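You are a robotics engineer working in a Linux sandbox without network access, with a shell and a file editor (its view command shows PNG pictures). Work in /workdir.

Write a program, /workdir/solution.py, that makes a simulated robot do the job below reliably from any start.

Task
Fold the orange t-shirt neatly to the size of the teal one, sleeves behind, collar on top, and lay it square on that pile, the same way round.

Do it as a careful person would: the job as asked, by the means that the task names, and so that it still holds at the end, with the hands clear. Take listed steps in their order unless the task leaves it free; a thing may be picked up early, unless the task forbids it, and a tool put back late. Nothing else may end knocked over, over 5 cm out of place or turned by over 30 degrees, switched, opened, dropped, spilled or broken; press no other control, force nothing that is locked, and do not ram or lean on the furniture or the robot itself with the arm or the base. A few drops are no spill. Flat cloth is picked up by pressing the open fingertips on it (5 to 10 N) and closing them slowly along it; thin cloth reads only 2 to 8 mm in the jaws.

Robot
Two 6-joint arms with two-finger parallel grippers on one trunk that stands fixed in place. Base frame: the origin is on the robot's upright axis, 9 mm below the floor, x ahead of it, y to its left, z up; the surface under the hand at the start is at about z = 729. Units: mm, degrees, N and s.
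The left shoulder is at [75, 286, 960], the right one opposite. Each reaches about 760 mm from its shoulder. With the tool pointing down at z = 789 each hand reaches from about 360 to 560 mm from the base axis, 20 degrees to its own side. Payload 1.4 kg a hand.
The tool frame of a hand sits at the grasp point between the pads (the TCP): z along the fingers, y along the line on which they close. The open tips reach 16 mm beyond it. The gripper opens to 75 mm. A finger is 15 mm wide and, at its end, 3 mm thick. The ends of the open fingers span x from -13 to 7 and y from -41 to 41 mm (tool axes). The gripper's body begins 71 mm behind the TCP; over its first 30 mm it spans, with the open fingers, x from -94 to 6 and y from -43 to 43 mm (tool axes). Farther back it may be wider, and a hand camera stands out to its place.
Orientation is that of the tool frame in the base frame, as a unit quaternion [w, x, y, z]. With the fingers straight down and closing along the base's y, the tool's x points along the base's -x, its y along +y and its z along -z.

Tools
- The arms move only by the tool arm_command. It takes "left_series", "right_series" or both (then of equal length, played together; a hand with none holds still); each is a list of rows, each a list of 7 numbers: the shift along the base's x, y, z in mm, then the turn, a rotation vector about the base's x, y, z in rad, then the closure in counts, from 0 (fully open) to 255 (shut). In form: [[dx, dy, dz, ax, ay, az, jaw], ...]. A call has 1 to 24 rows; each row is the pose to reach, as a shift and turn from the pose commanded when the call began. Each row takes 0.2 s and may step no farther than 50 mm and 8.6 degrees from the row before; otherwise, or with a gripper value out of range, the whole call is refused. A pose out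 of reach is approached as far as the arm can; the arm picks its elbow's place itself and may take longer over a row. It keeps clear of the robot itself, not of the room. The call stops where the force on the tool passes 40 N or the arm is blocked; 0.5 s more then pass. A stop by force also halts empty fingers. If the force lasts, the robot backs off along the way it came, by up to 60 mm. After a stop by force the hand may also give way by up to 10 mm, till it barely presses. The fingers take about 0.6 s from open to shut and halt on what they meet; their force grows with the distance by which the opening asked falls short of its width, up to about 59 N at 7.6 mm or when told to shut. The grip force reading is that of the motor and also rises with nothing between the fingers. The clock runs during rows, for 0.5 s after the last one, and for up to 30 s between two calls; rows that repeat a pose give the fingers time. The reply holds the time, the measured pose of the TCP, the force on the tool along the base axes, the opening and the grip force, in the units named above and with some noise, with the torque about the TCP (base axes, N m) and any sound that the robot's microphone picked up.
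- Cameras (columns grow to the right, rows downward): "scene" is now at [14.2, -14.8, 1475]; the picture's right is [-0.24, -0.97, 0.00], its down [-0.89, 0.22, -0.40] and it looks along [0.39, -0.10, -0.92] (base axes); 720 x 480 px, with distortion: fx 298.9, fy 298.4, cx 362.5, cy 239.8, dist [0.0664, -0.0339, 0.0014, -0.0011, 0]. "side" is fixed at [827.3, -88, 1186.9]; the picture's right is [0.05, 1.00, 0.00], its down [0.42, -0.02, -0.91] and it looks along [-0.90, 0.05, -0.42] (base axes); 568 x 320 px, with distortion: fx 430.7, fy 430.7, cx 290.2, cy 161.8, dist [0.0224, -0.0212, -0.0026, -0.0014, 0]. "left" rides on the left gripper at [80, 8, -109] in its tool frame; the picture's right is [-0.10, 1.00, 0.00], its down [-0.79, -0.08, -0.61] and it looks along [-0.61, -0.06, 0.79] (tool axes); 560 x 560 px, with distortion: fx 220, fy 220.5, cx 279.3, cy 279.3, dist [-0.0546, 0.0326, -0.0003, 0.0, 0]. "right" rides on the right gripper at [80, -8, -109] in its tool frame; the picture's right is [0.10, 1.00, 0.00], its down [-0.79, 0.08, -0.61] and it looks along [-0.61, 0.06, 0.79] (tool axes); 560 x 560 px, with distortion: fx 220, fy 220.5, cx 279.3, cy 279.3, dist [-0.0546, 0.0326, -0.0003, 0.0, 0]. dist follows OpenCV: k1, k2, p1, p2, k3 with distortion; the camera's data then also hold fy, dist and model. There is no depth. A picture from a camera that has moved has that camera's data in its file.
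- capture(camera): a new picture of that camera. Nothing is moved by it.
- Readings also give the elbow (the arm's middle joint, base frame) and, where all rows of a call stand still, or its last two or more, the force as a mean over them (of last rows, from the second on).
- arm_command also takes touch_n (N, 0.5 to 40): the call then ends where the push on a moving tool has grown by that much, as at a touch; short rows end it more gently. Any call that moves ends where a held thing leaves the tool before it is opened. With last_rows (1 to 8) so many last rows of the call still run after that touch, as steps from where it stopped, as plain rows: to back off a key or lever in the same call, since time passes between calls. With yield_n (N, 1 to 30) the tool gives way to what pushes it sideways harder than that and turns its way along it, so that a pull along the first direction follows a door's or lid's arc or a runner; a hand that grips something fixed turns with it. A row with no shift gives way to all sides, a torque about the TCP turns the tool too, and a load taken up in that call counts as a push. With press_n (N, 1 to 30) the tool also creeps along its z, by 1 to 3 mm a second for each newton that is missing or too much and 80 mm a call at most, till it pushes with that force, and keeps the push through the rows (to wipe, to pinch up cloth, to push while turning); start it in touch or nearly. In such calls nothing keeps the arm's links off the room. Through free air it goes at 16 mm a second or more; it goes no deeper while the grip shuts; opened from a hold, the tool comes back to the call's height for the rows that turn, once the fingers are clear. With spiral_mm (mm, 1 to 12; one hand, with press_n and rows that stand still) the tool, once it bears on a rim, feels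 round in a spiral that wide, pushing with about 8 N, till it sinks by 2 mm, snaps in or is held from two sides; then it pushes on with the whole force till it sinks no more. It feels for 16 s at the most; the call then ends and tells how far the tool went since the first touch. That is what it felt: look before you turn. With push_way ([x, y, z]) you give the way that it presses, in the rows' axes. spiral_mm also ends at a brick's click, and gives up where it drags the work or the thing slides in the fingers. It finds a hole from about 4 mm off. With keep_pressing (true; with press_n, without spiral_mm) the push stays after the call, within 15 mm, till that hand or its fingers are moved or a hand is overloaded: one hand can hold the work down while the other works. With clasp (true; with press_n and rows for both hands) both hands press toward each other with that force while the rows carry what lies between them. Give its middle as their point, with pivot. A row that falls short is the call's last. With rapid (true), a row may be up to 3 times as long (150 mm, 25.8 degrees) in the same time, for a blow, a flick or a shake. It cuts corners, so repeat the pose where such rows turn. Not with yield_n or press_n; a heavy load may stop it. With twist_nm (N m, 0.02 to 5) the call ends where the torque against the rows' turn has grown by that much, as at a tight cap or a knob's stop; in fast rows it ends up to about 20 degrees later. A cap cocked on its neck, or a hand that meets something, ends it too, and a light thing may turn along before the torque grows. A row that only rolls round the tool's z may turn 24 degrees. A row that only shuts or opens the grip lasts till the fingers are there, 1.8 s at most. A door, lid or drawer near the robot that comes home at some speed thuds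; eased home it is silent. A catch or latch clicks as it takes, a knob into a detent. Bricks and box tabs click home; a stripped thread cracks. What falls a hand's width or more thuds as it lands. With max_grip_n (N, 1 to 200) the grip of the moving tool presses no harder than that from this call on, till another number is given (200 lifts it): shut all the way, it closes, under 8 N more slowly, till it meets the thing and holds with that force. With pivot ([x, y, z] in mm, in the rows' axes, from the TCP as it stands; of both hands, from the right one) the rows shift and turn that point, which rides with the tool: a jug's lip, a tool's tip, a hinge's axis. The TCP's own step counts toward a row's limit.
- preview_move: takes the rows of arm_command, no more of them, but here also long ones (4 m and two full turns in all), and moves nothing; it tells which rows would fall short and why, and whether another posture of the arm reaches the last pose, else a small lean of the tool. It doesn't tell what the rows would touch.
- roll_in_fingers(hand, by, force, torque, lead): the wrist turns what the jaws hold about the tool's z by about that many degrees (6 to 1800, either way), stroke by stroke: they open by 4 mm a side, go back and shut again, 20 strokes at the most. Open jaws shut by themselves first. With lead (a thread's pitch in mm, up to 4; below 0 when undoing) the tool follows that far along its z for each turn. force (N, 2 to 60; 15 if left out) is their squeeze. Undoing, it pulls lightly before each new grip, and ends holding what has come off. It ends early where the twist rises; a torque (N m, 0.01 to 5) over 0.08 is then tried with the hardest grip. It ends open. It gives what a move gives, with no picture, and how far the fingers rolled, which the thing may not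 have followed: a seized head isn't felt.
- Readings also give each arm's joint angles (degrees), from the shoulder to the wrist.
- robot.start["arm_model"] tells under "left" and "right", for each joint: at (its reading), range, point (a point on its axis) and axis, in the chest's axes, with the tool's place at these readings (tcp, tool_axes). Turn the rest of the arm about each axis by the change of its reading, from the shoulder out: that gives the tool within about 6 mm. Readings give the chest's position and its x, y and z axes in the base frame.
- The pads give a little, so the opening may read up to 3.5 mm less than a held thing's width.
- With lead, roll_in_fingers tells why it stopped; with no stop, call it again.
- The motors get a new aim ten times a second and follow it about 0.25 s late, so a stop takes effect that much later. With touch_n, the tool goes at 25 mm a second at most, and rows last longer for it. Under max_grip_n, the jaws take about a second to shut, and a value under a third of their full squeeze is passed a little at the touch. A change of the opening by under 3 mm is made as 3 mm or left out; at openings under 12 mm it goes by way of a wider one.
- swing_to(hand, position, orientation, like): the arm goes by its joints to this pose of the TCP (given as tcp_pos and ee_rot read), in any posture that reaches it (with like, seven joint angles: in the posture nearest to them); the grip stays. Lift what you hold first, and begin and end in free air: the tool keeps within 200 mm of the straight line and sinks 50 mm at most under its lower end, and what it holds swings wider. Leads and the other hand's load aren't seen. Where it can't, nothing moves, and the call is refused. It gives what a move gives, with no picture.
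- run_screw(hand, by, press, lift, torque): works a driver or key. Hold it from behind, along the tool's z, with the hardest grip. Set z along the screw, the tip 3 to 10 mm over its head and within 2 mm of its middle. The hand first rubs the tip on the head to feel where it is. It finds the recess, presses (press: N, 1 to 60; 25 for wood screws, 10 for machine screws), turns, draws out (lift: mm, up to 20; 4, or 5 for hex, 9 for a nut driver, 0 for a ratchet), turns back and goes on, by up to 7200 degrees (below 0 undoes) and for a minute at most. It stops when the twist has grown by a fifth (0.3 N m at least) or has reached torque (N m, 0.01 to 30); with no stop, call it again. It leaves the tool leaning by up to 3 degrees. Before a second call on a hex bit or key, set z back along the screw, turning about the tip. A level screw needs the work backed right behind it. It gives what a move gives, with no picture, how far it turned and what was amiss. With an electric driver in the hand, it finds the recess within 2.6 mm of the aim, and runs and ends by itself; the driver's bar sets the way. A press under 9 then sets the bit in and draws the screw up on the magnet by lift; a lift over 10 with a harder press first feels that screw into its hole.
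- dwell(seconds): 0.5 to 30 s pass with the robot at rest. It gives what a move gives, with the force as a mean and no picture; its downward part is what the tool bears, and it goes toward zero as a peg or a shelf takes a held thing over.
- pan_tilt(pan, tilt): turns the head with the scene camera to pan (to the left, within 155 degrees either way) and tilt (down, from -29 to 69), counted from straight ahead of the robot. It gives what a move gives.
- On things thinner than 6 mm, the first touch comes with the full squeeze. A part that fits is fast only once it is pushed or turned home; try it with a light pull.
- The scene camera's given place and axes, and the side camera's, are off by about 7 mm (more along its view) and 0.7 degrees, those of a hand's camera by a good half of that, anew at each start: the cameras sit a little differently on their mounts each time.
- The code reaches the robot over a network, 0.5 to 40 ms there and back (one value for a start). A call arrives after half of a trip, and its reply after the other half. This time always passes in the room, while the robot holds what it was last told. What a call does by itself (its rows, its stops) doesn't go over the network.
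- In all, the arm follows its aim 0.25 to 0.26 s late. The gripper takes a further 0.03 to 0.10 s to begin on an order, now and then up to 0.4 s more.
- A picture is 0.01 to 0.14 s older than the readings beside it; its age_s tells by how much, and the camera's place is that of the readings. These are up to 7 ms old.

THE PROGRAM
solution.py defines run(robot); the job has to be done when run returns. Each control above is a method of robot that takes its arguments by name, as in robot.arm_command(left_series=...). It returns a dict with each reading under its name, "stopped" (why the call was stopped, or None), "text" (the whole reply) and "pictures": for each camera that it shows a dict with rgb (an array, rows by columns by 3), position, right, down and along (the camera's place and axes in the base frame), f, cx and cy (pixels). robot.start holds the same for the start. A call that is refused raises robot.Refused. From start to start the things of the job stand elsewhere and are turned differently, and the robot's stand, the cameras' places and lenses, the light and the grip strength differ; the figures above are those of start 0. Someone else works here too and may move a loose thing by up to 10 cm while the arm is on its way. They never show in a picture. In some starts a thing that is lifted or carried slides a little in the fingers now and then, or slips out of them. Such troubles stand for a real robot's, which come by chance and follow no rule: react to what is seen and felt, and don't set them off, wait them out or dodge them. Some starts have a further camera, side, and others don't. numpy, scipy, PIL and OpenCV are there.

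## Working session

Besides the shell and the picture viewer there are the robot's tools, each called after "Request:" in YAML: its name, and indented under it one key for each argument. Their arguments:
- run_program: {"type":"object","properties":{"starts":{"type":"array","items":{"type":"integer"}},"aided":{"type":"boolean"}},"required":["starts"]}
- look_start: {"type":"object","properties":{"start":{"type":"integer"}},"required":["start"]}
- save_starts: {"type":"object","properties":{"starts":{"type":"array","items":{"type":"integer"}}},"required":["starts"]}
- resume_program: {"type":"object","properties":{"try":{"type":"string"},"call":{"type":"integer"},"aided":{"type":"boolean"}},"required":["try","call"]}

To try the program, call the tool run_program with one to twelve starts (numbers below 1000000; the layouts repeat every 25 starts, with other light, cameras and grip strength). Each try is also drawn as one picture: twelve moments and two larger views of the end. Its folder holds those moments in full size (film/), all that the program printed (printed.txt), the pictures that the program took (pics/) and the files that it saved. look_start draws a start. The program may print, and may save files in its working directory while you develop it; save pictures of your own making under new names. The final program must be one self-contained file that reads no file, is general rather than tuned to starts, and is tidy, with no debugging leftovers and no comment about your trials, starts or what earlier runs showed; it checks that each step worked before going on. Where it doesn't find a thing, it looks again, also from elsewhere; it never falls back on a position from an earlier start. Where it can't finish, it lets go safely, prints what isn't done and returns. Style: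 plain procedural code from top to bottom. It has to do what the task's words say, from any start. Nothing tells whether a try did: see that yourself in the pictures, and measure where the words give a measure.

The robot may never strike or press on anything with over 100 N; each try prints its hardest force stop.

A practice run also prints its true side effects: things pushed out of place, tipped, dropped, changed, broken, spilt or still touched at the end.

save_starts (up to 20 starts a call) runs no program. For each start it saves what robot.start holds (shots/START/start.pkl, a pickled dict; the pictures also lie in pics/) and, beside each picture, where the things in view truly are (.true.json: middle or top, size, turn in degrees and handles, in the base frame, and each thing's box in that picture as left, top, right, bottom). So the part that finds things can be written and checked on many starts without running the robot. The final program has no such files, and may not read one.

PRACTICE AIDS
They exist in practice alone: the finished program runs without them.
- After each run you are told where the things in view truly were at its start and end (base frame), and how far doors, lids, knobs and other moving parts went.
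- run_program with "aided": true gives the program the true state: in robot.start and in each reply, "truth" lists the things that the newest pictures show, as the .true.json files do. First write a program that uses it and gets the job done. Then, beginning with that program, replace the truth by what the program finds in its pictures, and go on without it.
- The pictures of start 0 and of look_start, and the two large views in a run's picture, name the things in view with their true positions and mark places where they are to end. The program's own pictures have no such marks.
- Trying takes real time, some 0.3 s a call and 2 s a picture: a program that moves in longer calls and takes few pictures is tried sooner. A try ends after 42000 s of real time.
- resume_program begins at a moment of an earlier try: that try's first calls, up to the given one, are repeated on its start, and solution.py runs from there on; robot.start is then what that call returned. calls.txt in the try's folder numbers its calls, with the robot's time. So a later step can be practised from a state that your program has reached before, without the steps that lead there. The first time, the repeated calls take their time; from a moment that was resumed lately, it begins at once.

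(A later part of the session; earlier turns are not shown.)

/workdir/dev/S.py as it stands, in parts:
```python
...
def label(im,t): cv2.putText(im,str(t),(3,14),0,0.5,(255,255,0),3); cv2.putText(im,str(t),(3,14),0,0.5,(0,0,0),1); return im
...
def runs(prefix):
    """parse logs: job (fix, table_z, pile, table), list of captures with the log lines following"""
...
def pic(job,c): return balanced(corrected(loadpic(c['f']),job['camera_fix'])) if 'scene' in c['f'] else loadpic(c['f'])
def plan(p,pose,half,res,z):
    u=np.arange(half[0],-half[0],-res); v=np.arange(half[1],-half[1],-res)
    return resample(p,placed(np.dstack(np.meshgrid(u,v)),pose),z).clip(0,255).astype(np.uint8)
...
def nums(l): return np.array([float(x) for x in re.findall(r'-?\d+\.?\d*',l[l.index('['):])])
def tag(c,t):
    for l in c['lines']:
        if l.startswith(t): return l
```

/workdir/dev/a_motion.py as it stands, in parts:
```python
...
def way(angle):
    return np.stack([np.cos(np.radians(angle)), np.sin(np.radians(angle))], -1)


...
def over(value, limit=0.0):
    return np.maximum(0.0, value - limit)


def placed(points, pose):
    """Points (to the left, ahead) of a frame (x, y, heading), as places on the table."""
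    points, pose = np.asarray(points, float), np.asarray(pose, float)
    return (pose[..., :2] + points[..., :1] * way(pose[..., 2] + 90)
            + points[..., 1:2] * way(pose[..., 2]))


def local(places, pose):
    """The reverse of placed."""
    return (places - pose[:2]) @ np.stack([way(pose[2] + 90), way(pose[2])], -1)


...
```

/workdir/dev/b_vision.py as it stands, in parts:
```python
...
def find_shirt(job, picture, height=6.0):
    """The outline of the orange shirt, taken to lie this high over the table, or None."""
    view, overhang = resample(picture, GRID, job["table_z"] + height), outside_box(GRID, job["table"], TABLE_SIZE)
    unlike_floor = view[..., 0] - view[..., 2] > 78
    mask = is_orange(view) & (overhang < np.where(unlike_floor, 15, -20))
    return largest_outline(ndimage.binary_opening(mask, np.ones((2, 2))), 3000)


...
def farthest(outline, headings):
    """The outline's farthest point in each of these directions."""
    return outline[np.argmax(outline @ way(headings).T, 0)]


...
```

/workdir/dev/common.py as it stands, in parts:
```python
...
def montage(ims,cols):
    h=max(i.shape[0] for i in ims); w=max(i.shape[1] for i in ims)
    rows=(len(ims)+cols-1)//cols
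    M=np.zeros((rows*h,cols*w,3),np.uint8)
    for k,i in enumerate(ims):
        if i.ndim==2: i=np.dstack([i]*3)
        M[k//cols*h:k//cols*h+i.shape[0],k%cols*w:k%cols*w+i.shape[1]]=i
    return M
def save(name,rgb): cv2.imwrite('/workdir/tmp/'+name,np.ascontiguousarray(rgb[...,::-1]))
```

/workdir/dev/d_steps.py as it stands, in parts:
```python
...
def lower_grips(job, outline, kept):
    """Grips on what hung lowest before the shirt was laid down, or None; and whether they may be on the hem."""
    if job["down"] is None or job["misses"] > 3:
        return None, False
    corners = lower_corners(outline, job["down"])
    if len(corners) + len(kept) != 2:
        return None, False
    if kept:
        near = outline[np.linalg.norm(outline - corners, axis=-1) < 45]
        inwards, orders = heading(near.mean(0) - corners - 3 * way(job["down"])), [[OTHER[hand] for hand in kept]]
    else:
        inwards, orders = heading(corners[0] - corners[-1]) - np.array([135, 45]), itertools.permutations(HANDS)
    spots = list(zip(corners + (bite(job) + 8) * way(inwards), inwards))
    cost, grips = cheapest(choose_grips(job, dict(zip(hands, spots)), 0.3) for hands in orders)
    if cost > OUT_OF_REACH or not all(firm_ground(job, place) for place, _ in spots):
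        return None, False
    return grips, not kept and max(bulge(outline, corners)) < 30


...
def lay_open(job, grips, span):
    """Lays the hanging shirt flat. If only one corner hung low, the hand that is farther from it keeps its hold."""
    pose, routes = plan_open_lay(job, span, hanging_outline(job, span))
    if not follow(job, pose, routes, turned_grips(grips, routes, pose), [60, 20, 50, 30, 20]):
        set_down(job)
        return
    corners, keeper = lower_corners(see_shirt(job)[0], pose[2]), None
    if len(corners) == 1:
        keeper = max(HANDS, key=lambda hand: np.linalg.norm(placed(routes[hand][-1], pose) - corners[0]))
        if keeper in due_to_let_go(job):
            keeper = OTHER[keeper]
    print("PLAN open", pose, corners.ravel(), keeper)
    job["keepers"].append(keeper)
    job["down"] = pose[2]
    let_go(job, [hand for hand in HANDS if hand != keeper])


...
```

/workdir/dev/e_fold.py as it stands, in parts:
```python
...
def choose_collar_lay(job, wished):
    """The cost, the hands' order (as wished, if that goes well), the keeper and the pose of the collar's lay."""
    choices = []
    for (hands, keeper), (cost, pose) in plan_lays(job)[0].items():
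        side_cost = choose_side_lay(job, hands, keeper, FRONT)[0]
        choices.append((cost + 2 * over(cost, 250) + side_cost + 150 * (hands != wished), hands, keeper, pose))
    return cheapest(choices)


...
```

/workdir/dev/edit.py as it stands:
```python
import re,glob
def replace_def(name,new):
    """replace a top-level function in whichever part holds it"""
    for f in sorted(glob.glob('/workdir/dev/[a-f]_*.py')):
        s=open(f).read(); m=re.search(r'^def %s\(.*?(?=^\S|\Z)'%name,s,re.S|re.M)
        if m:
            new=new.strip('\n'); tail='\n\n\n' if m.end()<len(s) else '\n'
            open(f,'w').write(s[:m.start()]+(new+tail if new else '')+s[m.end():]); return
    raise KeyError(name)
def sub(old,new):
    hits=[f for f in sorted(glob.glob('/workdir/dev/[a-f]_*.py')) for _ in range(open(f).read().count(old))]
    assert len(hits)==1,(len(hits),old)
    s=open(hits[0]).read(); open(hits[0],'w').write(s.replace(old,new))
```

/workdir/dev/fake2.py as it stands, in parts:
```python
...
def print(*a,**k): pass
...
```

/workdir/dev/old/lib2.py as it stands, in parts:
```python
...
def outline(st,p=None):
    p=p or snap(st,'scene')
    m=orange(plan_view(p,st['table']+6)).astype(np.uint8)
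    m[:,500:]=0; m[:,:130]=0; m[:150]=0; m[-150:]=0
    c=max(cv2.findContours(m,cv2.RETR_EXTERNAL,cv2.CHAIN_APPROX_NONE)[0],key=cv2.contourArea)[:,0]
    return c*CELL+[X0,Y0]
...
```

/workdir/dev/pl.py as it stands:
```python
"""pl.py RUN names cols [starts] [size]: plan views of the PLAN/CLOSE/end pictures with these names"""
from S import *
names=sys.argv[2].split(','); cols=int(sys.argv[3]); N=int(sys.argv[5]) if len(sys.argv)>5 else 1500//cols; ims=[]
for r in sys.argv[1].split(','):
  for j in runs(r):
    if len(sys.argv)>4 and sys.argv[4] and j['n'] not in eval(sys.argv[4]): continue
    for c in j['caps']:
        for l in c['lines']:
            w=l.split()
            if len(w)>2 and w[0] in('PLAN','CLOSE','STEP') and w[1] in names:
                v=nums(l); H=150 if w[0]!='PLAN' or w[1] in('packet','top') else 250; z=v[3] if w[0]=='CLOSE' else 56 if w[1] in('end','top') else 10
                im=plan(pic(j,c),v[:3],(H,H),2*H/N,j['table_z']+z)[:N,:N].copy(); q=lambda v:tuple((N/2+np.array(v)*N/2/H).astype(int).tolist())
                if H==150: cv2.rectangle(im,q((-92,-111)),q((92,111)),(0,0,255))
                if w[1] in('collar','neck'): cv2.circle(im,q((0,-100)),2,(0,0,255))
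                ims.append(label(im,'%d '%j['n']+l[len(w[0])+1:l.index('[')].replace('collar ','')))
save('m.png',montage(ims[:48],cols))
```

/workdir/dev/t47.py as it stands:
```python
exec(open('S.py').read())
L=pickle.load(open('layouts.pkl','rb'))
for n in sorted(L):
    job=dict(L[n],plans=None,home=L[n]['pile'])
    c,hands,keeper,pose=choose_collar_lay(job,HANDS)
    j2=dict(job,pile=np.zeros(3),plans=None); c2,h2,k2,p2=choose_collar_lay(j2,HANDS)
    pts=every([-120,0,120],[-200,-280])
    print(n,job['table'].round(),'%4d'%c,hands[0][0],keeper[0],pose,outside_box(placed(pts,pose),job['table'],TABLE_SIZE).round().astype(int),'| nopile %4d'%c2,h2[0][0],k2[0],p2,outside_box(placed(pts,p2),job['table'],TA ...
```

View /workdir/tmp/m.png

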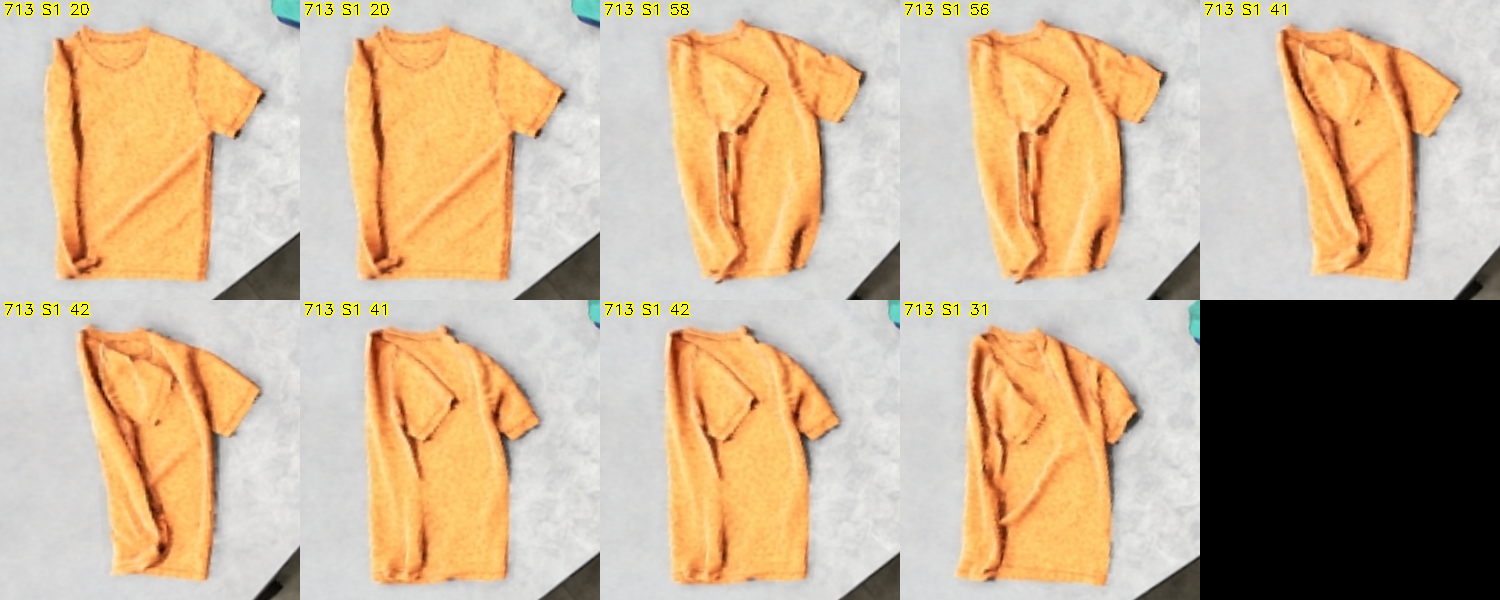

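```bash
cd /workdir/dev; for n in 713 708; do echo == $n; awk '/PLAN collar/{f=1} f' ../runs/081_start$n/log.txt | grep -v capture | head -48 | cut -c1-150; done; for n in 703 705 707 711 712 718 720 735 744; do echo $n; grep -E "PLAN S1|<< pinch" ../runs/081_start$n/log.txt | awk '/PLAN S1/{f=1} f' | sed -n '2,4p'; done
```

```text
== 713
PLAN collar 26 w97 m0.84 [433.01 -41.25  -2.18] [-25.05 -27.06] [560. -20.   0.] left
<< lay_collar (('left', 'right'), 'left', array([560., -20.,   0.]), 1)
>> fold_first_side
#94 t148.7 arm_c n1 | r [ 249 -154  954] F[ 1 -1  0] w39.4
#95 t150.1 arm_c n4 | r [ 284 -168 1009] F[-4  1 -1] w39.4
#96 t152.1 arm_c n7 | r [ 188 -534  995] F[ 0  3 -2] w39.4
#97 t153.2 arm_c n3 | l [263 164 865] F[ 1 -1  0] w2.4
PLAN neck 26 w105 [430.3  -22.34  -8.72] [-17.5  -30.86]
#99 t156.7 arm_c n13 | r [486  70 868] F[-8 -8 -1] w42.4
#100 t157.9 arm_c n3 | r [492  67 763] F[-2 -1  2] w42.4
#101 t159.9 arm_c n5 | r [494  66 736] F[-4 -2  7] w41.6
#102 t165.5 arm_c n1 | r [495  64 735] F[1 2 8] w3.5
<< pinch r [500.  63.] yaw-10 lean25 True
>> lay_side
#103 t168.3 arm_c n9 | l [ 257  212 1057] F[ 0  1 -2] w2.4 | r [ 486   20 1053] F[5 6 4] w3.5
#104 t170.9 arm_c n8 | l [ 235  189 1132] F[ 2  2 -5] w2.4 | r [ 232 -183 1137] F[-1  3  2] w3.5
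#105 t174.3 arm_c n12 | l [653 184 740] F[-4  0  0] w2.4 | r [ 655 -180  749] F[-14  -1   3] w3.5
#106 t178.3 arm_c n16 | l [566 184 744] F[ 4 -1  0] w2.4
#107 t179.3 arm_c n1 | l [563 185 742] F[ 2  1 -1] w34.3 | r [ 655 -179  748] F[-2  1  1] w33.5
#108 t181.0 arm_c n5 | l [559 188 894] F[ 1 -1 -2] w34.3 | r [ 643 -184  899] F[8 1 2] w33.5
#109 t183.8 arm_c n11 | l [189 543 995] F[3 3 2] w34.3 | r [ 188 -541  996] F[ 4 -3  2] w33.5
PLAN S1 20 [494.7  -21.71 -81.8 ] [113.62 117.93 117.71 100.4 ] [-150.99 -424.88]
PLAN face 1 0.7262596
PLAN S1 20 [496.08 -21.06 -82.09] [112.83 117.13 116.37  97.85] [-150.98 -427.66]
#112 t187.9 arm_c n10 | l [396 173 868] F[0 0 1] w42.4 | r [ 482 -201  870] F[-7 -2 -2] w41.6
#113 t189.2 arm_c n3 | l [398 169 760] F[-1 -1  2] w42.4 | r [ 488 -197  763] F[-1  1  2] w41.6
#114 t190.7 arm_c n5 | l [397 171 735] F[-1 -1  9] w42.4 | r [ 487 -199  737] F[ 2  3 12] w41.6
#115 t196.2 arm_c n1 | l [398 174 734] F[0 0 7] w3.8 | r [ 488 -200  736] F[-2  0  8] w1.9
<< pinch l [393. 169.] yaw-125 lean0 r [ 486. -199.] yaw-260 lean0 True
>> lay_side
#116 t199.0 arm_c n9 | l [ 392  173 1058] F[-1  1 -1] w3.8 | r [ 480 -204 1052] F[-1 -1 -4] w1.9
#117 t201.0 arm_c n6 | l [ 238  191 1135] F[2 1 2] w3.5 | r [ 234 -190 1135] F[ 1 -1  2] w1.9
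#118 t204.5 arm_c n12 | l [655 186 741] F[ 3 -1  0] w3.5 | r [ 655 -186  750] F[-12  -2   3] w1.9
#119 t207.6 arm_c n12 | l [567 188 748] F[ 8 -3 -1] w3.5
#120 t208.6 arm_c n1 | l [566 188 748] F[3 0 0] w33.5 | r [ 656 -187  749] F[-6 -2  1] w33.8
#121 t210.3 arm_c n5 | l [564 185 900] F[ 2  1 -1] w33.5 | r [ 643 -192  890] F[-2  0 -2] w33.8
#122 t213.1 arm_c n11 | l [187 543 996] F[2 3 1] w33.5 | r [ 191 -542  998] F[ 2 -2  1] w33.8
PLAN S1 58 [544.05  -6.99 -91.58] [81.94 74.29 72.64 37.65] [-149.33 -400.61]
PLAN face -1 0.25234967
PLAN S1 56 [544.55  -7.39 -91.43] [81.06 73.57 72.07 37.59] [-149.35 -401.22]
#125 t217.2 arm_c n10 | l [476 172 871] F[-8  2  0] w41.6 | r [ 501 -196  869] F[-7 -1 -1] w41.9
#126 t218.5 arm_c n3 | l [482 171 761] F[-5  0  2] w41.6 | r [ 507 -192  762] F[-3 -1  2] w41.9
#127 t220.0 arm_c n5 | l [481 171 740] F[ 4  0 10] w41.3 | r [ 506 -193  738] F[5 2 8] w41.9
#128 t225.6 arm_c n1 | l [488 166 741] F[-1  0  8] w4.3 | r [ 505 -194  737] F[-1  0  7] w3.5
<< pinch l [480. 177.] yaw45 lean0 r [ 505. -189.] yaw90 lean0 True
>> lay_side
#129 t228.3 arm_c n9 | l [ 472  174 1054] F[-1 -1 -4] w4.3 | r [ 502 -191 1053] F[-1  0 -2] w3.5
#130 t230.5 arm_c n7 | l [ 230  189 1134] F[ 1 -1  3] w4.3 | r [ 235 -188 1136] F[3 0 1] w3.5
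== 708
PLAN collar 30 w101 m0.85 [428.41  -0.79  -2.83] [-25.73 -31.71] [560.  20.   0.] right
<< lay_collar (('left', 'right'), 'right', array([560.,  20.,   0.]), 1)
>> fold_first_side
#69 t101.8 arm_c n1 | l [256 148 961] F[3 0 2] w40.2
#70 t103.3 arm_c n4 | l [ 292  166 1015] F[-2  0 -4] w40.2
#71 t105.8 arm_c n10 | l [187 537 996] F[-1 -1  0] w40.2
#72 t107.0 arm_c n3 | r [ 263 -161  878] F[0 1 2] w4.0
PLAN neck 35 w111 [418.31 -19.07   9.8 ] [-22.04 -43.15]
#74 t110.2 arm_c n12 | l [ 482 -108  878] F[-11   7  -2] w40.2
#75 t111.4 arm_c n3 | l [ 485 -104  774] F[-8 10  0] w40.2
#76 t113.0 arm_c n5 | l [ 489 -105  751] F[ 1 -4  8] w40.2
#77 t118.5 arm_c n1 | l [ 491 -103  750] F[-1  3  8] w3.5
<< pinch l [ 492. -103.] yaw0 lean30 True
>> lay_side
#78 t121.3 arm_c n9 | l [ 478  -51 1060] F[-1  1 -1] w3.5 | r [ 255 -217 1070] F[0 2 0] w4.0
#79 t123.8 arm_c n8 | l [ 230  185 1144] F[-1 -3  0] w3.5 | r [ 232 -189 1141] F[-2  0 -6] w4.0
#80 t127.5 arm_c n12 | l [655 182 759] F[ 0 -1  0] w3.5 | r [ 652 -182  757] F[-13  -2   2] w4.0
#81 t130.7 arm_c n12 | r [ 562 -184  759] F[-12  -3   2] w4.0
#82 t132.5 arm_c n1 | l [655 180 760] F[ 2 -1  0] w34.5 | r [ 564 -183  759] F[ 0 -1  0] w34.0
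#83 t134.3 arm_c n5 | l [644 186 910] F[0 0 0] w34.5 | r [ 555 -188  909] F[-5 -2 -1] w34.0
#84 t136.8 arm_c n10 | l [191 542 997] F[2 3 2] w34.5 | r [ 190 -538 1001] F[ 2 -4  2] w34.0
PLAN S1 15 [510.71  11.13  86.67] [103.51  99.12  88.64  70.91] [ 150.85 -416.76]
PLAN face 1 0.63934726
PLAN S1 13 [510.77  11.21  86.65] [103.53  99.05  90.11  70.91] [ 150.83 -416.88]
#87 t141.0 arm_c n10 | l [488 188 878] F[-8  2 -1] w42.5 | r [ 421 -176  879] F[ 1  1 -1] w42.0
#88 t142.3 arm_c n3 | l [490 186 772] F[-1  0  2] w42.5 | r [ 427 -176  771] F[-2  0  2] w42.0
#89 t143.8 arm_c n5 | l [488 187 746] F[ 4 -2  7] w42.5 | r [ 430 -176  746] F[ 0  1 10] w42.0
#90 t149.3 arm_c n1 | l [488 188 746] F[ 1 -2  7] w4.0 | r [ 436 -174  747] F[-1  1  7] w5.0
<< pinch r [ 424. -176.] yaw-230 lean0 l [486. 187.] yaw-95 lean0 True
>> lay_side
#91 t152.1 arm_c n9 | l [ 481  188 1066] F[-5  2 -5] w3.8 | r [ 425 -176 1068] F[-2 -2 -5] w4.8
#92 t154.1 arm_c n6 | l [ 234  190 1140] F[ 1  0 -2] w3.8 | r [ 238 -187 1143] F[ 1  0 -3] w4.5
#93 t157.7 arm_c n12 | l [656 186 759] F[-12   4   3] w3.8 | r [ 658 -183  753] F[-2  1  0] w4.5
#94 t160.9 arm_c n12 | r [ 567 -184  753] F[10  3 -1] w4.5
#95 t162.7 arm_c n1 | l [655 181 757] F[-1  0  1] w33.8 | r [ 569 -183  752] F[0 0 1] w34.5
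#96 t164.4 arm_c n5 | l [640 191 901] F[ 0  0 -1] w33.8 | r [ 564 -187  914] F[7 2 3] w34.5
#97 t167.2 arm_c n11 | l [188 539 992] F[3 4 2] w33.8 | r [ 187 -538  994] F[ 2 -4  2] w34.5
PLAN S1 21 [511.39  25.29  82.78] [92.36 84.28 81.14 74.25] [ 150.91 -426.42]
PLAN face -1 0.3466732
>> fold_second_side
PLAN S1 21 [511.4   25.31  82.78] [92.33 84.26 81.13 74.25] [ 150.91 -426.45]
#100 t171.0 arm_c n9 | l [354 134 878] F[-1  0  1] w41.8 | r [ 413 -172  871] F[-4  0  1] w42.5
#101 t172.3 arm_c n3 | l [356 132 770] F[ 0 -1  3] w41.8 | r [ 416 -168  769] F[-2 -1  2] w42.5
#102 t173.8 arm_c n5 | l [356 132 747] F[ 0 -3  8] w41.8 | r [ 416 -170  746] F[3 1 8] w42.2
#103 t179.4 arm_c n1 | l [363 131 747] F[ 1 -2  7] w2.5 | r [ 421 -170  746] F[2 1 8] w5.2
<< pinch l [353. 133.] yaw-95 lean0 r [ 414. -167.] yaw80 lean0 True
#104 t184.1 arm_c n17 | l [583 104 760] F[-8  3  1] w2.5 | r [ 449 -175  759] F[-6 -2  2] w5.0
#105 t185.9 arm_c n1 | l [581 103 762] F[-4  2  0] w24.5 | r [ 449 -174  759] F[ 0 -1 -1] w24.0
703
PLAN S1 16 [490.65  22.53  81.55] [114.29 118.05 120.05 102.67] [ 150.98 -432.3 ]
<< pinch r [ 385. -171.] yaw-235 lean0 l [481. 198.] yaw-100 lean0 True
PLAN S1 25 [507.72  41.42  79.53] [ 95.94  99.85 101.65  99.85] [ 150.95 -431.64]
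705
PLAN S1 15 [499.72  17.35  84.49] [116.01 113.62 102.88  90.31] [ 150.9 -431.1]
<< pinch r [ 404. -181.] yaw-230 lean0 l [482. 193.] yaw-95 lean0 True
PLAN S1 36 [519.74  37.55  79.22] [84.25 89.95 93.32 87.32] [ 150.97 -436.57]
707
PLAN S1 22 [497.13  32.73  75.4 ] [109.94 111.94 108.64 109.01] [ 150.92 -428.72]
<< pinch r [ 372. -145.] yaw-240 lean0 l [507. 210.] yaw-105 lean0 True
PLAN S1 26 [501.42  47.41  76.77] [98.15 96.31 97.9  91.01] [ 150.98 -432.14]
711
PLAN S1 15 [503.17  38.44  76.77] [110.77 111.33 107.08  89.98] [ 150.99 -431.13]
<< pinch r [ 382. -145.] yaw-240 lean0 l [508. 212.] yaw-105 lean0 True
PLAN S1 33 [510.46  53.21  75.22] [90.33 86.3  85.11 79.73] [ 150.91 -431.73]
712
PLAN S1 12 [495.46  28.44  81.16] [115.71 120.97 115.44  90.48] [ 150.89 -429.  ]
<< pinch r [ 389. -162.] yaw-235 lean0 l [487. 204.] yaw-100 lean0 True
PLAN S1 25 [502.35  32.07  80.84] [ 98.89 102.53 100.55  93.68] [ 150.97 -439.49]
718
PLAN S1 25 [506.74 169.28  71.62] [111.87 113.07 116.17 103.97] [ 150.97 -433.35]
<< pinch r [369.  -5.] yaw-245 lean0 l [527. 340.] yaw-110 lean0 True
PLAN S1 50 [532.71 172.59  73.02] [80.95 78.92 77.9  69.58] [ 150.98 -434.96]
720
PLAN S1 26 [541.53 102.98  82.07] [97.21 97.01 91.15 83.74] [ 150.93 -423.57]
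<< pinch r [439. -83.] yaw-235 lean0 l [531. 280.] yaw-100 lean0 True
PLAN S1 32 [530.98 112.17  79.85] [100.79 101.88 101.55 100.17] [ 150.97 -433.71]
735
PLAN S1 13 [502.78 160.95  75.01] [124.49 123.9  116.23 101.72] [ 150.99 -429.97]
<< pinch r [376. -17.] yaw-240 lean0 l [513. 334.] yaw-105 lean0 True
PLAN S1 36 [516.08 173.89  75.38] [98.09 96.74 94.88 80.74] [ 150.99 -432.04]
744
PLAN S1 11 [542.98 211.59  74.5 ] [110.1  109.64 105.33  92.93] [ 150.98 -431.97]
<< pinch r [414.  32.] yaw-240 lean0 l [555. 384.] yaw-105 lean0 True
PLAN S1 54 [549.74 231.24  67.99] [ 93.6  101.24 104.04 106.9 ] [ 151.   -427.15]
```

```bash
cd /workdir/dev; cat > t51.py <<'EOF'
"""second side lay: keeper, grip widths, result"""
import glob,re,numpy as np
R=[]
for d in sorted(glob.glob('/workdir/runs/0[78]*_start*/log.txt')):
    run=int(d.split('/')[3][:3])
    if run<75: continue
    L=open(d).read().split('\n'); k=0
    for i,l in enumerate(L):
        if l.startswith('>> fold_first_side'): k=0
        if l.startswith('>> lay_side'):
            k+=1
            nx=next((x for x in L[i:i+16] if x.startswith('PLAN S1')),None)
            if not nx or k!=2: continue
            v=[float(x) for x in re.findall(r'-?\d+\.?\d*',nx[8:])]
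            w=dict(re.findall(r'\| ([lr]) .*? w([\d.]+)',L[i+1])); w2=dict(re.findall(r'\| ([lr]) .*? w([\d.]+)',L[i+3]))
            if len(w)<2 or len(w2)<2: continue
            keeper='r' if v[-2]<0 else 'l'; keeper='l' if v[3]<0 else 'r'; o='l' if keeper=='r' else 'r'
            R.append((keeper,np.mean(v[4:7]),run,d.split('start')[1][:3],float(w[keeper]),float(w2[keeper]),float(w[o]),float(w2[o]),v[0],abs(v[3]),v[7],v[-1]))
for r in sorted(R): print('%s fold %3.0f  %d %s  hem w %.1f>%.1f sh w %.1f>%.1f misfit %3.0f hd %3.0f hemfold %3.0f len %.0f'%r)
EOF
python3 t51.py
```

```text
l fold  76  77 488  hem w 2.8>2.8 sh w 2.8>2.8 misfit  49 hd  87 hemfold  47 len -419
l fold  76  81 713  hem w 3.8>3.5 sh w 1.9>1.9 misfit  58 hd  92 hemfold  38 len -401
l fold  82  76 472  hem w 4.4>4.4 sh w 2.6>2.6 misfit  31 hd  89 hemfold  48 len -424
l fold  85  75 438  hem w 4.2>4.2 sh w 1.9>1.9 misfit  49 hd  88 hemfold  47 len -424
l fold  87  77 483  hem w 3.9>3.4 sh w 4.1>4.1 misfit  31 hd  84 hemfold  75 len -425
l fold  87  78 513  hem w 5.1>5.1 sh w 3.7>3.6 misfit  34 hd  84 hemfold  70 len -434
l fold  89  78 619  hem w 3.1>2.9 sh w 3.4>3.4 misfit  35 hd  89 hemfold  74 len -434
l fold  90  75 435  hem w 4.2>4.2 sh w 3.9>3.9 misfit  20 hd  81 hemfold  69 len -430
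l fold  91  76 464  hem w 3.8>3.8 sh w 3.8>3.8 misfit  30 hd  86 hemfold  69 len -433
l fold  92  78 500  hem w 4.3>4.1 sh w 2.9>2.9 misfit  28 hd  86 hemfold  68 len -425
l fold  93  75 449  hem w 4.5>4.5 sh w 4.2>4.2 misfit  25 hd  85 hemfold  66 len -430
l fold  95  78 524  hem w 3.8>3.8 sh w 2.9>2.9 misfit  27 hd  83 hemfold  86 len -432
l fold  96  77 499  hem w 4.2>4.2 sh w 2.7>2.7 misfit  19 hd  84 hemfold  80 len -433
l fold  96  78 510  hem w 3.9>3.9 sh w 2.8>2.8 misfit  34 hd  79 hemfold  83 len -430
l fold 102  76 465  hem w 4.1>4.1 sh w 3.7>3.7 misfit  21 hd  87 hemfold  78 len -427
l fold 102  77 499  hem w 3.8>3.4 sh w 3.4>3.0 misfit  18 hd  81 hemfold  93 len -437
l fold 104  78 511  hem w 2.3>2.3 sh w 3.6>3.6 misfit  33 hd  84 hemfold 106 len -437
r fold  78  78 503  hem w 2.9>2.9 sh w 3.1>3.1 misfit  37 hd  89 hemfold  44 len -425
r fold  79  81 718  hem w 3.7>3.5 sh w 3.3>3.3 misfit  50 hd  73 hemfold  70 len -435
r fold  84  76 471  hem w 2.7>2.7 sh w 4.6>4.6 misfit  38 hd  75 hemfold  60 len -433
r fold  86  81 708  hem w 4.8>4.5 sh w 3.8>3.8 misfit  21 hd  83 hemfold  74 len -426
r fold  87  81 711  hem w 4.0>4.0 sh w 4.7>4.5 misfit  33 hd  75 hemfold  80 len -432
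r fold  88  75 429  hem w 3.5>3.5 sh w 3.8>3.8 misfit  26 hd  87 hemfold  64 len -434
r fold  89  81 705  hem w 3.6>3.2 sh w 4.0>4.0 misfit  36 hd  79 hemfold  87 len -437
r fold  90  77 481  hem w 2.9>2.9 sh w 3.8>3.8 misfit  22 hd  81 hemfold  69 len -426
r fold  90  76 468  hem w 4.0>4.0 sh w 4.5>4.3 misfit  28 hd  75 hemfold  73 len -436
r fold  91  76 455  hem w 2.2>2.1 sh w 3.4>3.4 misfit  34 hd  78 hemfold  95 len -418
r fold  91  76 468  hem w 2.1>2.1 sh w 4.6>4.6 misfit  36 hd  74 hemfold  84 len -439
r fold  92  75 427  hem w 2.3>2.2 sh w 3.2>3.2 misfit  18 hd  78 hemfold  88 len -424
r fold  93  75 445  hem w 2.8>2.8 sh w 3.9>3.9 misfit  39 hd  74 hemfold  79 len -434
r fold  93  75 442  hem w 3.2>3.2 sh w 2.9>2.9 misfit  18 hd  98 hemfold  68 len -434
r fold  93  77 491  hem w 4.0>4.0 sh w 4.4>4.4 misfit  17 hd  74 hemfold  81 len -437
r fold  94  78 544  hem w 3.7>3.7 sh w 3.6>3.5 misfit  19 hd  67 hemfold  85 len -436
r fold  94  78 594  hem w 3.9>3.9 sh w 4.1>4.1 misfit  23 hd  79 hemfold  86 len -441
r fold  94  78 521  hem w 1.8>1.8 sh w 4.0>4.0 misfit  43 hd  68 hemfold  87 len -426
r fold  95  75 446  hem w 3.0>3.0 sh w 3.9>3.9 misfit  31 hd  74 hemfold  83 len -431
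r fold  95  78 569  hem w 4.3>3.1 sh w 3.9>3.9 misfit  13 hd  81 hemfold  83 len -447
r fold  96  77 495  hem w 2.6>2.6 sh w 4.2>3.9 misfit  31 hd  72 hemfold  86 len -434
r fold  96  76 457  hem w 3.6>3.4 sh w 2.7>2.7 misfit  26 hd  80 hemfold  80 len -434
r fold  97  81 735  hem w 3.0>3.0 sh w 3.3>3.0 misfit  36 hd  75 hemfold  81 len -432
r fold  97  77 492  hem w 3.5>3.5 sh w 4.0>3.8 misfit  15 hd  98 hemfold  67 len -420
r fold  97  75 437  hem w 3.2>2.9 sh w 4.3>4.1 misfit  26 hd  83 hemfold  81 len -434
r fold  97  81 707  hem w 3.6>3.5 sh w 3.8>3.8 misfit  26 hd  77 hemfold  91 len -432
r fold  98  77 487  hem w 2.9>2.6 sh w 3.8>3.8 misfit  25 hd  77 hemfold  85 len -436
r fold  98  77 476  hem w 2.3>2.3 sh w 3.8>3.4 misfit  21 hd  82 hemfold  91 len -430
r fold  99  75 441  hem w 3.8>3.8 sh w 3.6>3.5 misfit  19 hd  74 hemfold  87 len -438
r fold  99  81 703  hem w 2.4>2.1 sh w 3.9>3.9 misfit  25 hd  80 hemfold 100 len -432
r fold 100  81 744  hem w 2.2>2.2 sh w 4.6>3.3 misfit  54 hd  68 hemfold 107 len -427
r fold 100  76 455  hem w 2.9>2.7 sh w 4.3>4.2 misfit   9 hd  98 hemfold  82 len -441
r fold 100  76 466  hem w 3.5>3.5 sh w 4.3>4.1 misfit  30 hd  74 hemfold  88 len -436
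r fold 101  81 712  hem w 4.1>3.9 sh w 3.0>3.0 misfit  25 hd  81 hemfold  94 len -439
r fold 101  75 429  hem w 1.9>1.9 sh w 4.2>4.2 misfit  24 hd  79 hemfold 109 len -417
r fold 101  76 454  hem w 2.2>2.2 sh w 4.1>4.1 misfit  34 hd  76 hemfold 111 len -423
r fold 101  81 720  hem w 2.5>2.5 sh w 3.8>3.7 misfit  32 hd  80 hemfold 100 len -434
r fold 102  77 477  hem w 2.6>2.6 sh w 3.9>3.7 misfit  22 hd  78 hemfold  86 len -435
r fold 103  77 484  hem w 2.4>2.4 sh w 4.3>4.3 misfit  18 hd  95 hemfold  84 len -436
r fold 103  75 441  hem w 3.4>3.4 sh w 3.6>3.6 misfit  36 hd  72 hemfold  96 len -440
r fold 105  76 470  hem w 2.6>2.6 sh w 4.2>4.2 misfit  29 hd  72 hemfold  99 len -432
r fold 105  75 445  hem w 3.9>3.6 sh w 3.9>3.9 misfit  22 hd  74 hemfold  98 len -435
r fold 109  77 481  hem w 2.0>2.0 sh w 3.8>3.8 misfit  25 hd  74 hemfold 102 len -410
r fold 109  75 434  hem w 3.6>3.6 sh w 4.0>4.0 misfit  10 hd  94 hemfold  91 len -431
r fold 110  75 434  hem w 2.8>2.8 sh w 3.2>3.2 misfit  15 hd  92 hemfold  91 len -433
```

```bash
cd /workdir/dev; cat > t52.py <<'EOF'
exec(open('S.py').read())
ims=[]
for j in runs(sys.argv[1]):
    if j['n'] not in eval(sys.argv[2]): continue
    for c in j['caps']:
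        if tag(c,'STEP') or tag(c,'PLAN collar'):
            im=plan(pic(j,c),[520,150,0],(420,330),3.4,j['table_z']).copy(); t=tag(c,'<< pinch') or ''
            for m in re.findall(r'[lr] \[(.*?)\]',t) if tag(c,'STEP') else []:
                x,y=map(float,m.split()); cv2.circle(im,(int((570-y)/3.4),int((850-x)/3.4)),3,(0,0,255),1)
            ims.append(label(im,'%d #%d %s %s'%(j['n'],c['call'],(tag(c,'<< lower') or '')[15:],(tag(c,'<< lift_taut') or '')[13:])))
save('m.png',montage(ims,6))
EOF
python3 t52.py 081 "[719,744]"; grep -E "PLAN (packet|pile|strip)" ../runs/081_start720/log.txt | cut -c1-170
```

```text
PLAN pile [654.36  77.61  35.14] [510.   500.    35.14] 54 {'left': array([40.,  0.])}
PLAN strip 195 440 [592.57  96.61  77.11] [185.73 190.24 189.18 191.13 190.24 189.62 189.62 190.52 189.62]
PLAN strip 193 448 [431.08  96.1  149.63] [183.84 189.61 187.59 187.29 188.72 189.02 188.31 191.04 188.6 ]
PLAN packet 198 224 7 [586.44   3.34 329.35] [-246.    -54.04  -65.64] right 1
PLAN pile [503.07 479.66  27.88] [490.3  -37.1   34.99] 16 {'left': array([0., 0.])}
PLAN pile [502.08 -18.77  39.03] [490.3  -37.1   34.99] 12 {'right': array([  0., -25.])}
PLAN packet 208 224 5 [ 691.25 -197.07  400.8 ] [-470.93  -80.88    5.18] right 1
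PLAN packet 201 226 10 [740.1  -59.77 373.64] [-386.49   39.81  -21.63] right 1
PLAN packet 218 207 9 [486.68 250.77 436.27]
PLAN pile [486.51 -40.22  35.46] [ 635.   -150.     35.46] 48 {'right': array([20.,  0.])}
```

View /workdir/tmp/m.png

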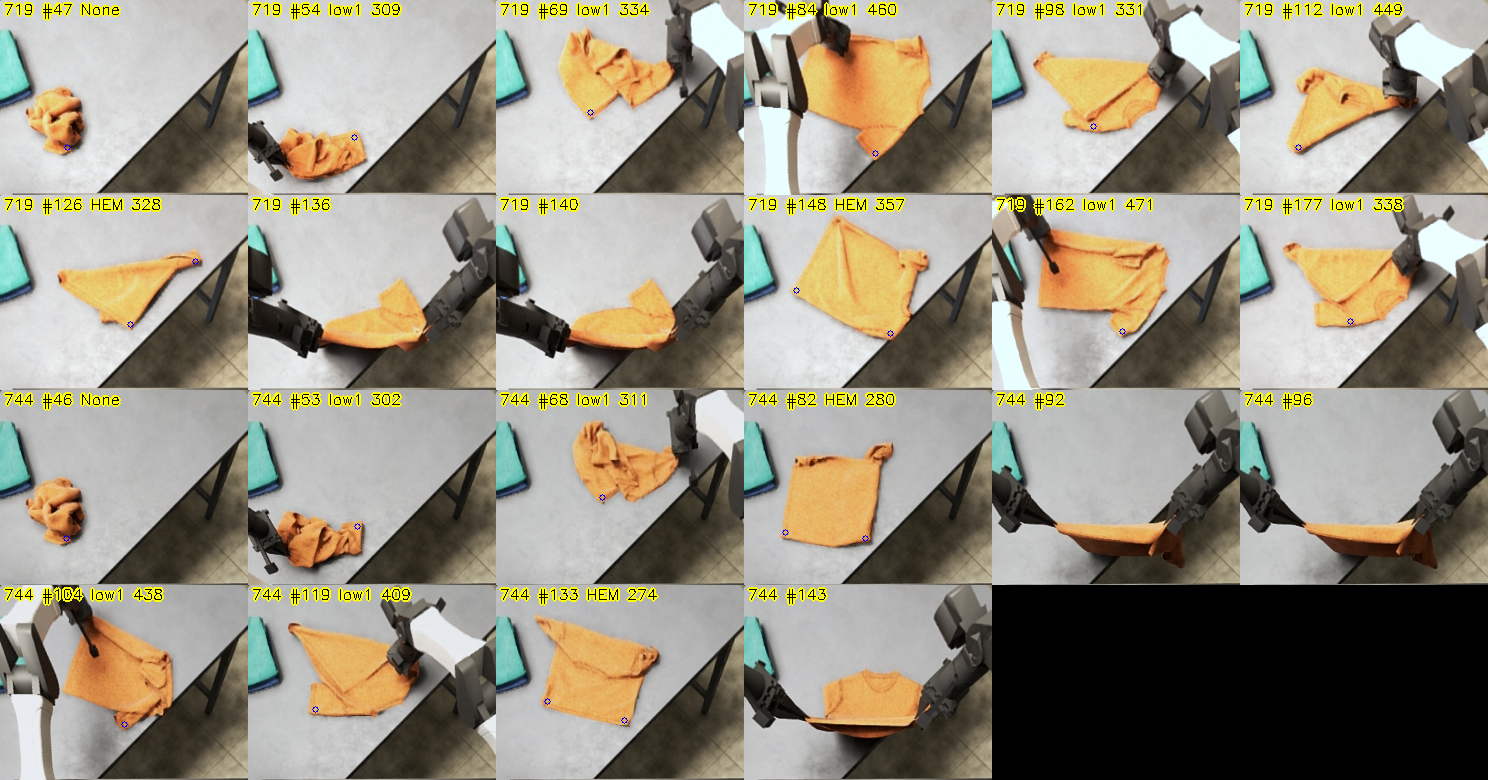

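```bash
cd /workdir/dev; for r in 064 070 075 076 077 078 081; do python3 sum.py $r; done | python3 -c "
import sys,re
for l in sys.stdin:
    n=l.split()[0]
    for seg in re.split(r'S1@\d+',l):
        t=re.findall(r'draw_nearer|(?:sp|low1|low2|HEM) \S+|\(\d+ w\d+ m[\d.]+\)',seg)
        if len(t)>3: print(n,' '.join(t))
"
```

```text
384 draw_nearer low1 411 HEM 285 (11 w97 m0.40)
392 sp 228 low1 346 low1 374 sp 490 low1 443 HEM 271 (23 w103 m0.85)
394 draw_nearer low1 263 low1 345 low1 484 low1 432 HEM 287 (85 w94 m0.60) (67 w100 m0.66)
396 sp 277 low1 363 low2 303 sp 459 low1 437 HEM 284 (24 w105 m0.69)
403 draw_nearer low1 445 low1 426 low1 513
406 sp 402 low1 381 low1 378 low1 255 low1 432 HEM 293 (23 w101 m0.74)
411 draw_nearer low1 263 low1 305 low1 286
416 low1 415 low2 345 low1 452 low1 414 HEM 290 (58 w81 m0.24)
420 sp 422 low1 349 low1 409 HEM 273 (73 w107 m0.48) (48 w108 m0.54)
427 sp 266 low1 357 HEM 336 low1 419 low1 383 HEM 302 (23 w101 m0.78)
429 sp 215 low1 252 low1 298 low1 321 HEM 281 (10 w95 m0.71)
429 draw_nearer low1 442 low1 398 low1 463 low1 359 sp 468 low1 425 HEM 283 (27 w100 m0.35)
434 draw_nearer low1 315 low1 323 low1 297 low1 261 low1 450 HEM 275 (16 w108 m0.78)
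438 sp miss sp !reach48 sp 364 HEM 277 (40 w99 m0.80)
441 draw_nearer sp 467 low1 414 low1 503 low2 297 low1 475 low1 402 HEM 282 (22 w101 m0.27)
442 sp 239 low1 348 low1 395 low1 312 low1 465 low1 403 HEM 257 (16 w104 m0.74)
444 draw_nearer low1 239 low1 303 low1 334 low1 448 low1 412 HEM 280 (18 w104 m0.28)
444 sp 471 draw_nearer sp 352 low1 309 low1 467 low1 359 HEM 284 (14 w107 m0.73)
445 draw_nearer sp 403 low1 415 HEM 286 (24 w103 m0.77)
446 draw_nearer low1 430 low1 388 HEM 438 low2 404 HEM miss HEM 447 low1 406 low1 444 low1 387 HEM 269 (36 w104 m0.28)
455 sp 426 low1 328 low1 435 HEM 278 (36 w106 m0.30)
459 HEM 333 low1 481 HEM 303 (137 w102 m0.23) (131 w88 m0.15) sp 486 low2 380 HEM 270 (23 w99 m0.77)
468 sp 288 low1 376 low1 441 low1 434 HEM 286 (28 w104 m0.79)
469 draw_nearer low1 298 low1 302 low1 473 HEM 284 (79 w75 m0.23) (75 w75 m0.27)
469 sp 479 low1 432 HEM 281 (77 w76 m0.18) (64 w80 m0.20)
481 sp 388 low1 460 low1 378 HEM 307 (112 w90 m0.20) (114 w92 m0.19) low1 448 HEM 292 (12 w99 m0.31)
488 sp 358 low1 327 low1 427 HEM 260 (18 w93 m0.77)
492 sp miss sp !reach50 HEM 248 (28 w102 m0.78)
494 draw_nearer low1 228 sp 385 low1 419 low1 407 sp 421 low1 378 low1 416 sp draw_nearer low1 398 low1 367 low1 403 low1 237
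499 sp !reach164 low1 332 low1 444 low1 451 HEM 285 (28 w101 m0.27)
513 sp 363 low1 310 low1 363 low1 500 low1 379 HEM 278 (19 w104 m0.77)
519 draw_nearer low1 260 low1 333 low1 489 low1 442 HEM 288 (14 w104 m0.27)
519 sp 431 draw_nearer low1 473 low1 448
544 draw_nearer low1 287 low1 320 low1 481 low1 405 HEM 289 (28 w104 m0.32)
569 draw_nearer low1 297 low1 257 sp 337 low1 491 low2 326 HEM 293 (33 w74 m0.33)
594 draw_nearer low1 426 HEM 292 (36 w86 m0.29)
713 sp 364 low1 357 low1 366 HEM 263 (26 w97 m0.84)
719 draw_nearer low1 309 low1 334 low1 460 low1 331 low1 449 HEM 328 (166 w35 m0.26) (154 w33 m0.19) HEM 357 low1 471 low1 338
744 draw_nearer low1 302 low1 311 HEM 280 (113 w95 m0.24) (126 w100 m0.21) low1 438 low1 409 HEM 274 (15 w107 m0.83)
```

```bash
cd /workdir/dev; cat > t53.py <<'EOF'
exec(open('S.py').read())
ims=[]; tot=0
for pre in ('075','076','077','078','081'):
  for j in runs(pre):
    C=j['caps']
    for i,c in enumerate(C):
        if tag(c,'STEP') and 'low1' in (tag(c,'<< lower') or '') and tag(C[i-1],'PLAN open') and tag(c,'<< lift_taut'):
            l=tag(C[i-1],'PLAN open'); pose=nums(l)[:3]; k=l.split()[-1][0]
            prev=[x for x in C[i-2]['lines'] if '| %s ['%k in x][-1]; tip=nums(prev[prev.index('| %s ['%k):])[:2]
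            P=pic(j,c); o=find_shirt(j,P); old=farthest(o,[pose[2]])[0]
            new=o[np.argmax(o@way(pose[2])+np.linalg.norm(o-tip,axis=-1))]; tot+=1
            if np.linalg.norm(new-old)<20: continue
            fr=np.r_[placed([0,160],pose),pose[2]+180]; im=plan(P,fr,(300,230),3.2,j['table_z']).copy()
            for p,col in((old,(0,0,255)),(new,(255,0,0)),(tip,(0,160,0))):
                u,v=local(p,fr); cv2.circle(im,(int((300-u)/3.2),int((230-v)/3.2)),4,col,1)
            ims.append(label(im,'%d %s>%s'%(j['n'],(tag(C[i-3],'<< lift_taut') or '')[13:],tag(c,'<< lift_taut')[13:])))
print(tot,len(ims)); save('m.png',montage(ims[:40],8))
EOF
python3 t53.py
```

```text
84 25
```

View /workdir/tmp/m.png

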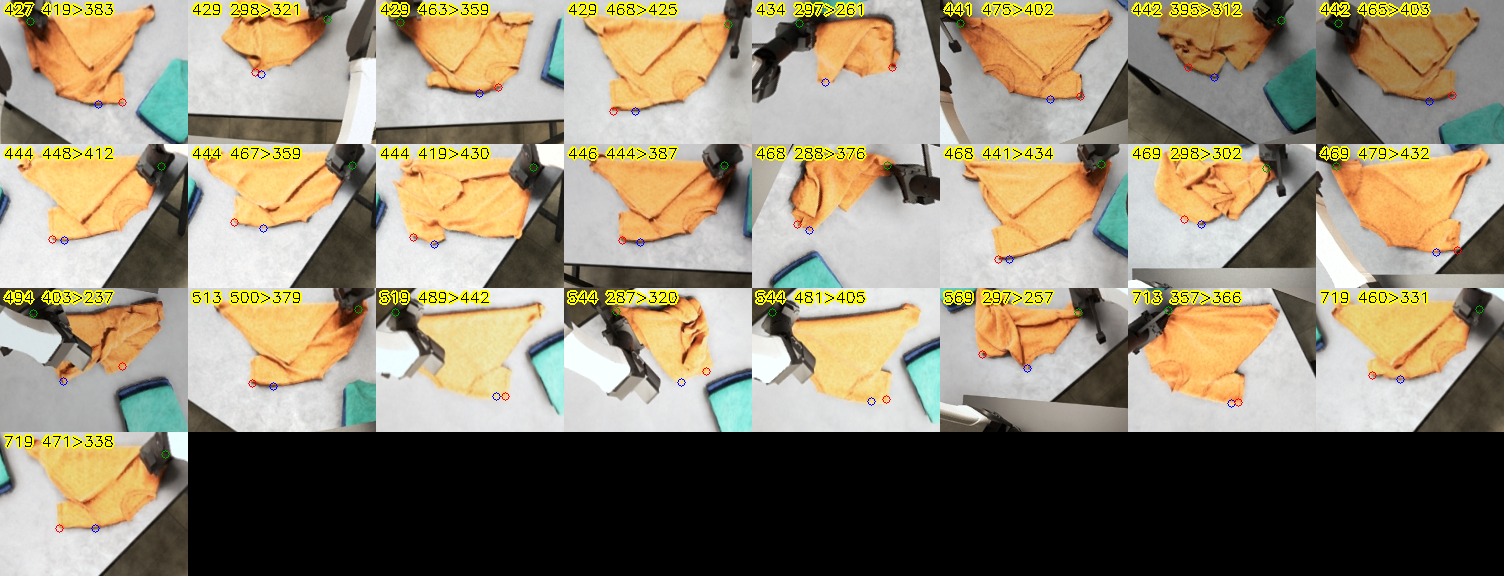

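```bash
cd /workdir/dev; cat > /tmp/e2.py <<'EOF'
import sys; sys.path.insert(0,'/workdir/dev')
from edit import *
sub('''    if kept:
        near = outline[''','''    if kept:
        (held, _), = kept.values()
        corners = outline[[np.argmax(outline @ way(job["down"]) + np.linalg.norm(outline - held, axis=-1))]]
        near = outline[''')
sub('''        choices.append((cost + 2 * over(cost, 250) + side_cost + 150 * (hands != wished), hands, keeper, pose))''','''        penalty = 150 * (hands != wished) + 60 * (keeper == "left")
        choices.append((cost + 2 * over(cost, 250) + side_cost + penalty, hands, keeper, pose))''')
EOF
python3 /tmp/e2.py; python3 t47.py | cut -c1-62 | awk '{printf "%s; ", $0} NR%3==0{print ""}' | sed 's/  */ /g'; python3 pl.py 081 packet,top 9 "[720,744,703,707,712]" 165
```

```text
0 [468. -84. -1.] 41 l r [560. 20. 0.] [-243 -240 -238 -; 1 [488. -81. -39.] 41 l r [560. 20. 0.] [-262 -187 -111 -; 2 [580. 6. -39.] 110 l r [580. 80. 5.] [-243 -160 -76 -; 
3 [ 477. -126. -2.] 41 l r [560. 20. 0.] [-232 -228 -22; 4 [ 642. -142. 3.] 41 l r [560. 20. 0.] [-71 -77 -83 ; 5 [590. -83. 3.] 41 l r [560. 20. 0.] [-120 -126 -132 ; 
6 [632. -25. -40.] 179 l r [580. 40. 0.] [-192 -115 -38 -; 7 [538. -92. -3.] 44 l r [560. 20. 0.] [-173 -166 -160 ; 8 [ 424. -211. -46.] 46 l r [560. 20. 0.] [-226 -140 -5; 
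9 [580. -82. -47.] 67 l r [580. 40. 0.] [-212 -124 -36 -; 10 [ 492. -316. -43.] 194 l l [580. -80. -5.] [-170 -96 -; 11 [677. -52. -40.] 216 l l [580. -40. 0.] [-192 -115 -37 ; 
12 [523. 155. -3.] 860 r r [ 360. 240. -180.] [-323 -317 -3; 13 [ 488. -129. -45.] 46 l r [560. 20. 0.] [-239 -154 -; 14 [ 469. -222. -1.] 41 l r [560. 20. 0.] [-239 -237 -2; 
15 [ 556. -268. -6.] 41 l r [560. 20. 0.] [-138 -125 -1; 16 [531. 174. 40.] 533 r r [360. 100. 170.] [-308 -300 -208 ; 17 [ 567. -114. -48.] 204 l r [580. 60. 5.] [-205 -109 -; 
18 [518. -46. -6.] 53 l r [560. 40. 0.] [-197 -184 -172 ; 19 [544. 362. 47.] 1219 r r [ 380. 220. -180.] [-342 -271 -1; 20 [488. 236. 51.] 880 r r [ 340. 140. -180.] [-299 -308 -2; 
21 [595. 188. -4.] 192 l r [560. 140. 10.] [-153 -124 -95 ; 22 [ 514. -194. -1.] 41 l r [560. 20. 0.] [-194 -192 -1; 23 [ 639. -187. 0.] 44 l r [560. 20. 0.] [-71 -71 -71 ; 
24 [ 442. -199. -43.] 46 l r [560. 20. 0.] [-222 -140 -; 112 [ 553. -348. -49.] 908 l l [ 580. -160. 0.] [-185 -9; 308 [541. -52. 0.] 41 l r [560. 20. 0.] [-169 -169 -169; 
315 [ 560. -154. -51.] 129 l l [560. -40. 0.] [-229 -135 ; 352 [579. 6. -39.] 109 l r [580. 80. 5.] [-244 -160 -77; 356 [635. -29. -41.] 195 l r [580. 40. 0.] [-191 -112 -34; 
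359 [565. -76. -46.] 61 l r [560. 40. 0.] [-210 -124 -38; 360 [ 498. -309. -43.] 194 l l [580. -80. -5.] [-170 -96 ; 361 [ 617. -149. -41.] 258 l l [580. -60. -5.] [-172 -102 ; 
362 [525. 155. -3.] 860 r r [ 360. 240. -180.] [-326 -319 -; 363 [ 499. -121. -45.] 46 l r [560. 20. 0.] [-237 -152 ; 366 [552. 178. 41.] 520 r r [360. 100. 170.] [-327 -280 -187; 
367 [ 713. -123. -48.] 2459 l l [560. -60. -10.] [-116 -43 ; 369 [540. 359. 46.] 1180 r r [ 380. 220. -180.] [-336 -278 -; 370 [489. 245. 52.] 950 r r [ 340. 140. -180.] [-307 -299 -; 
374 [ 449. -195. -43.] 46 l r [560. 20. 0.] [-220 -138 ; 
```

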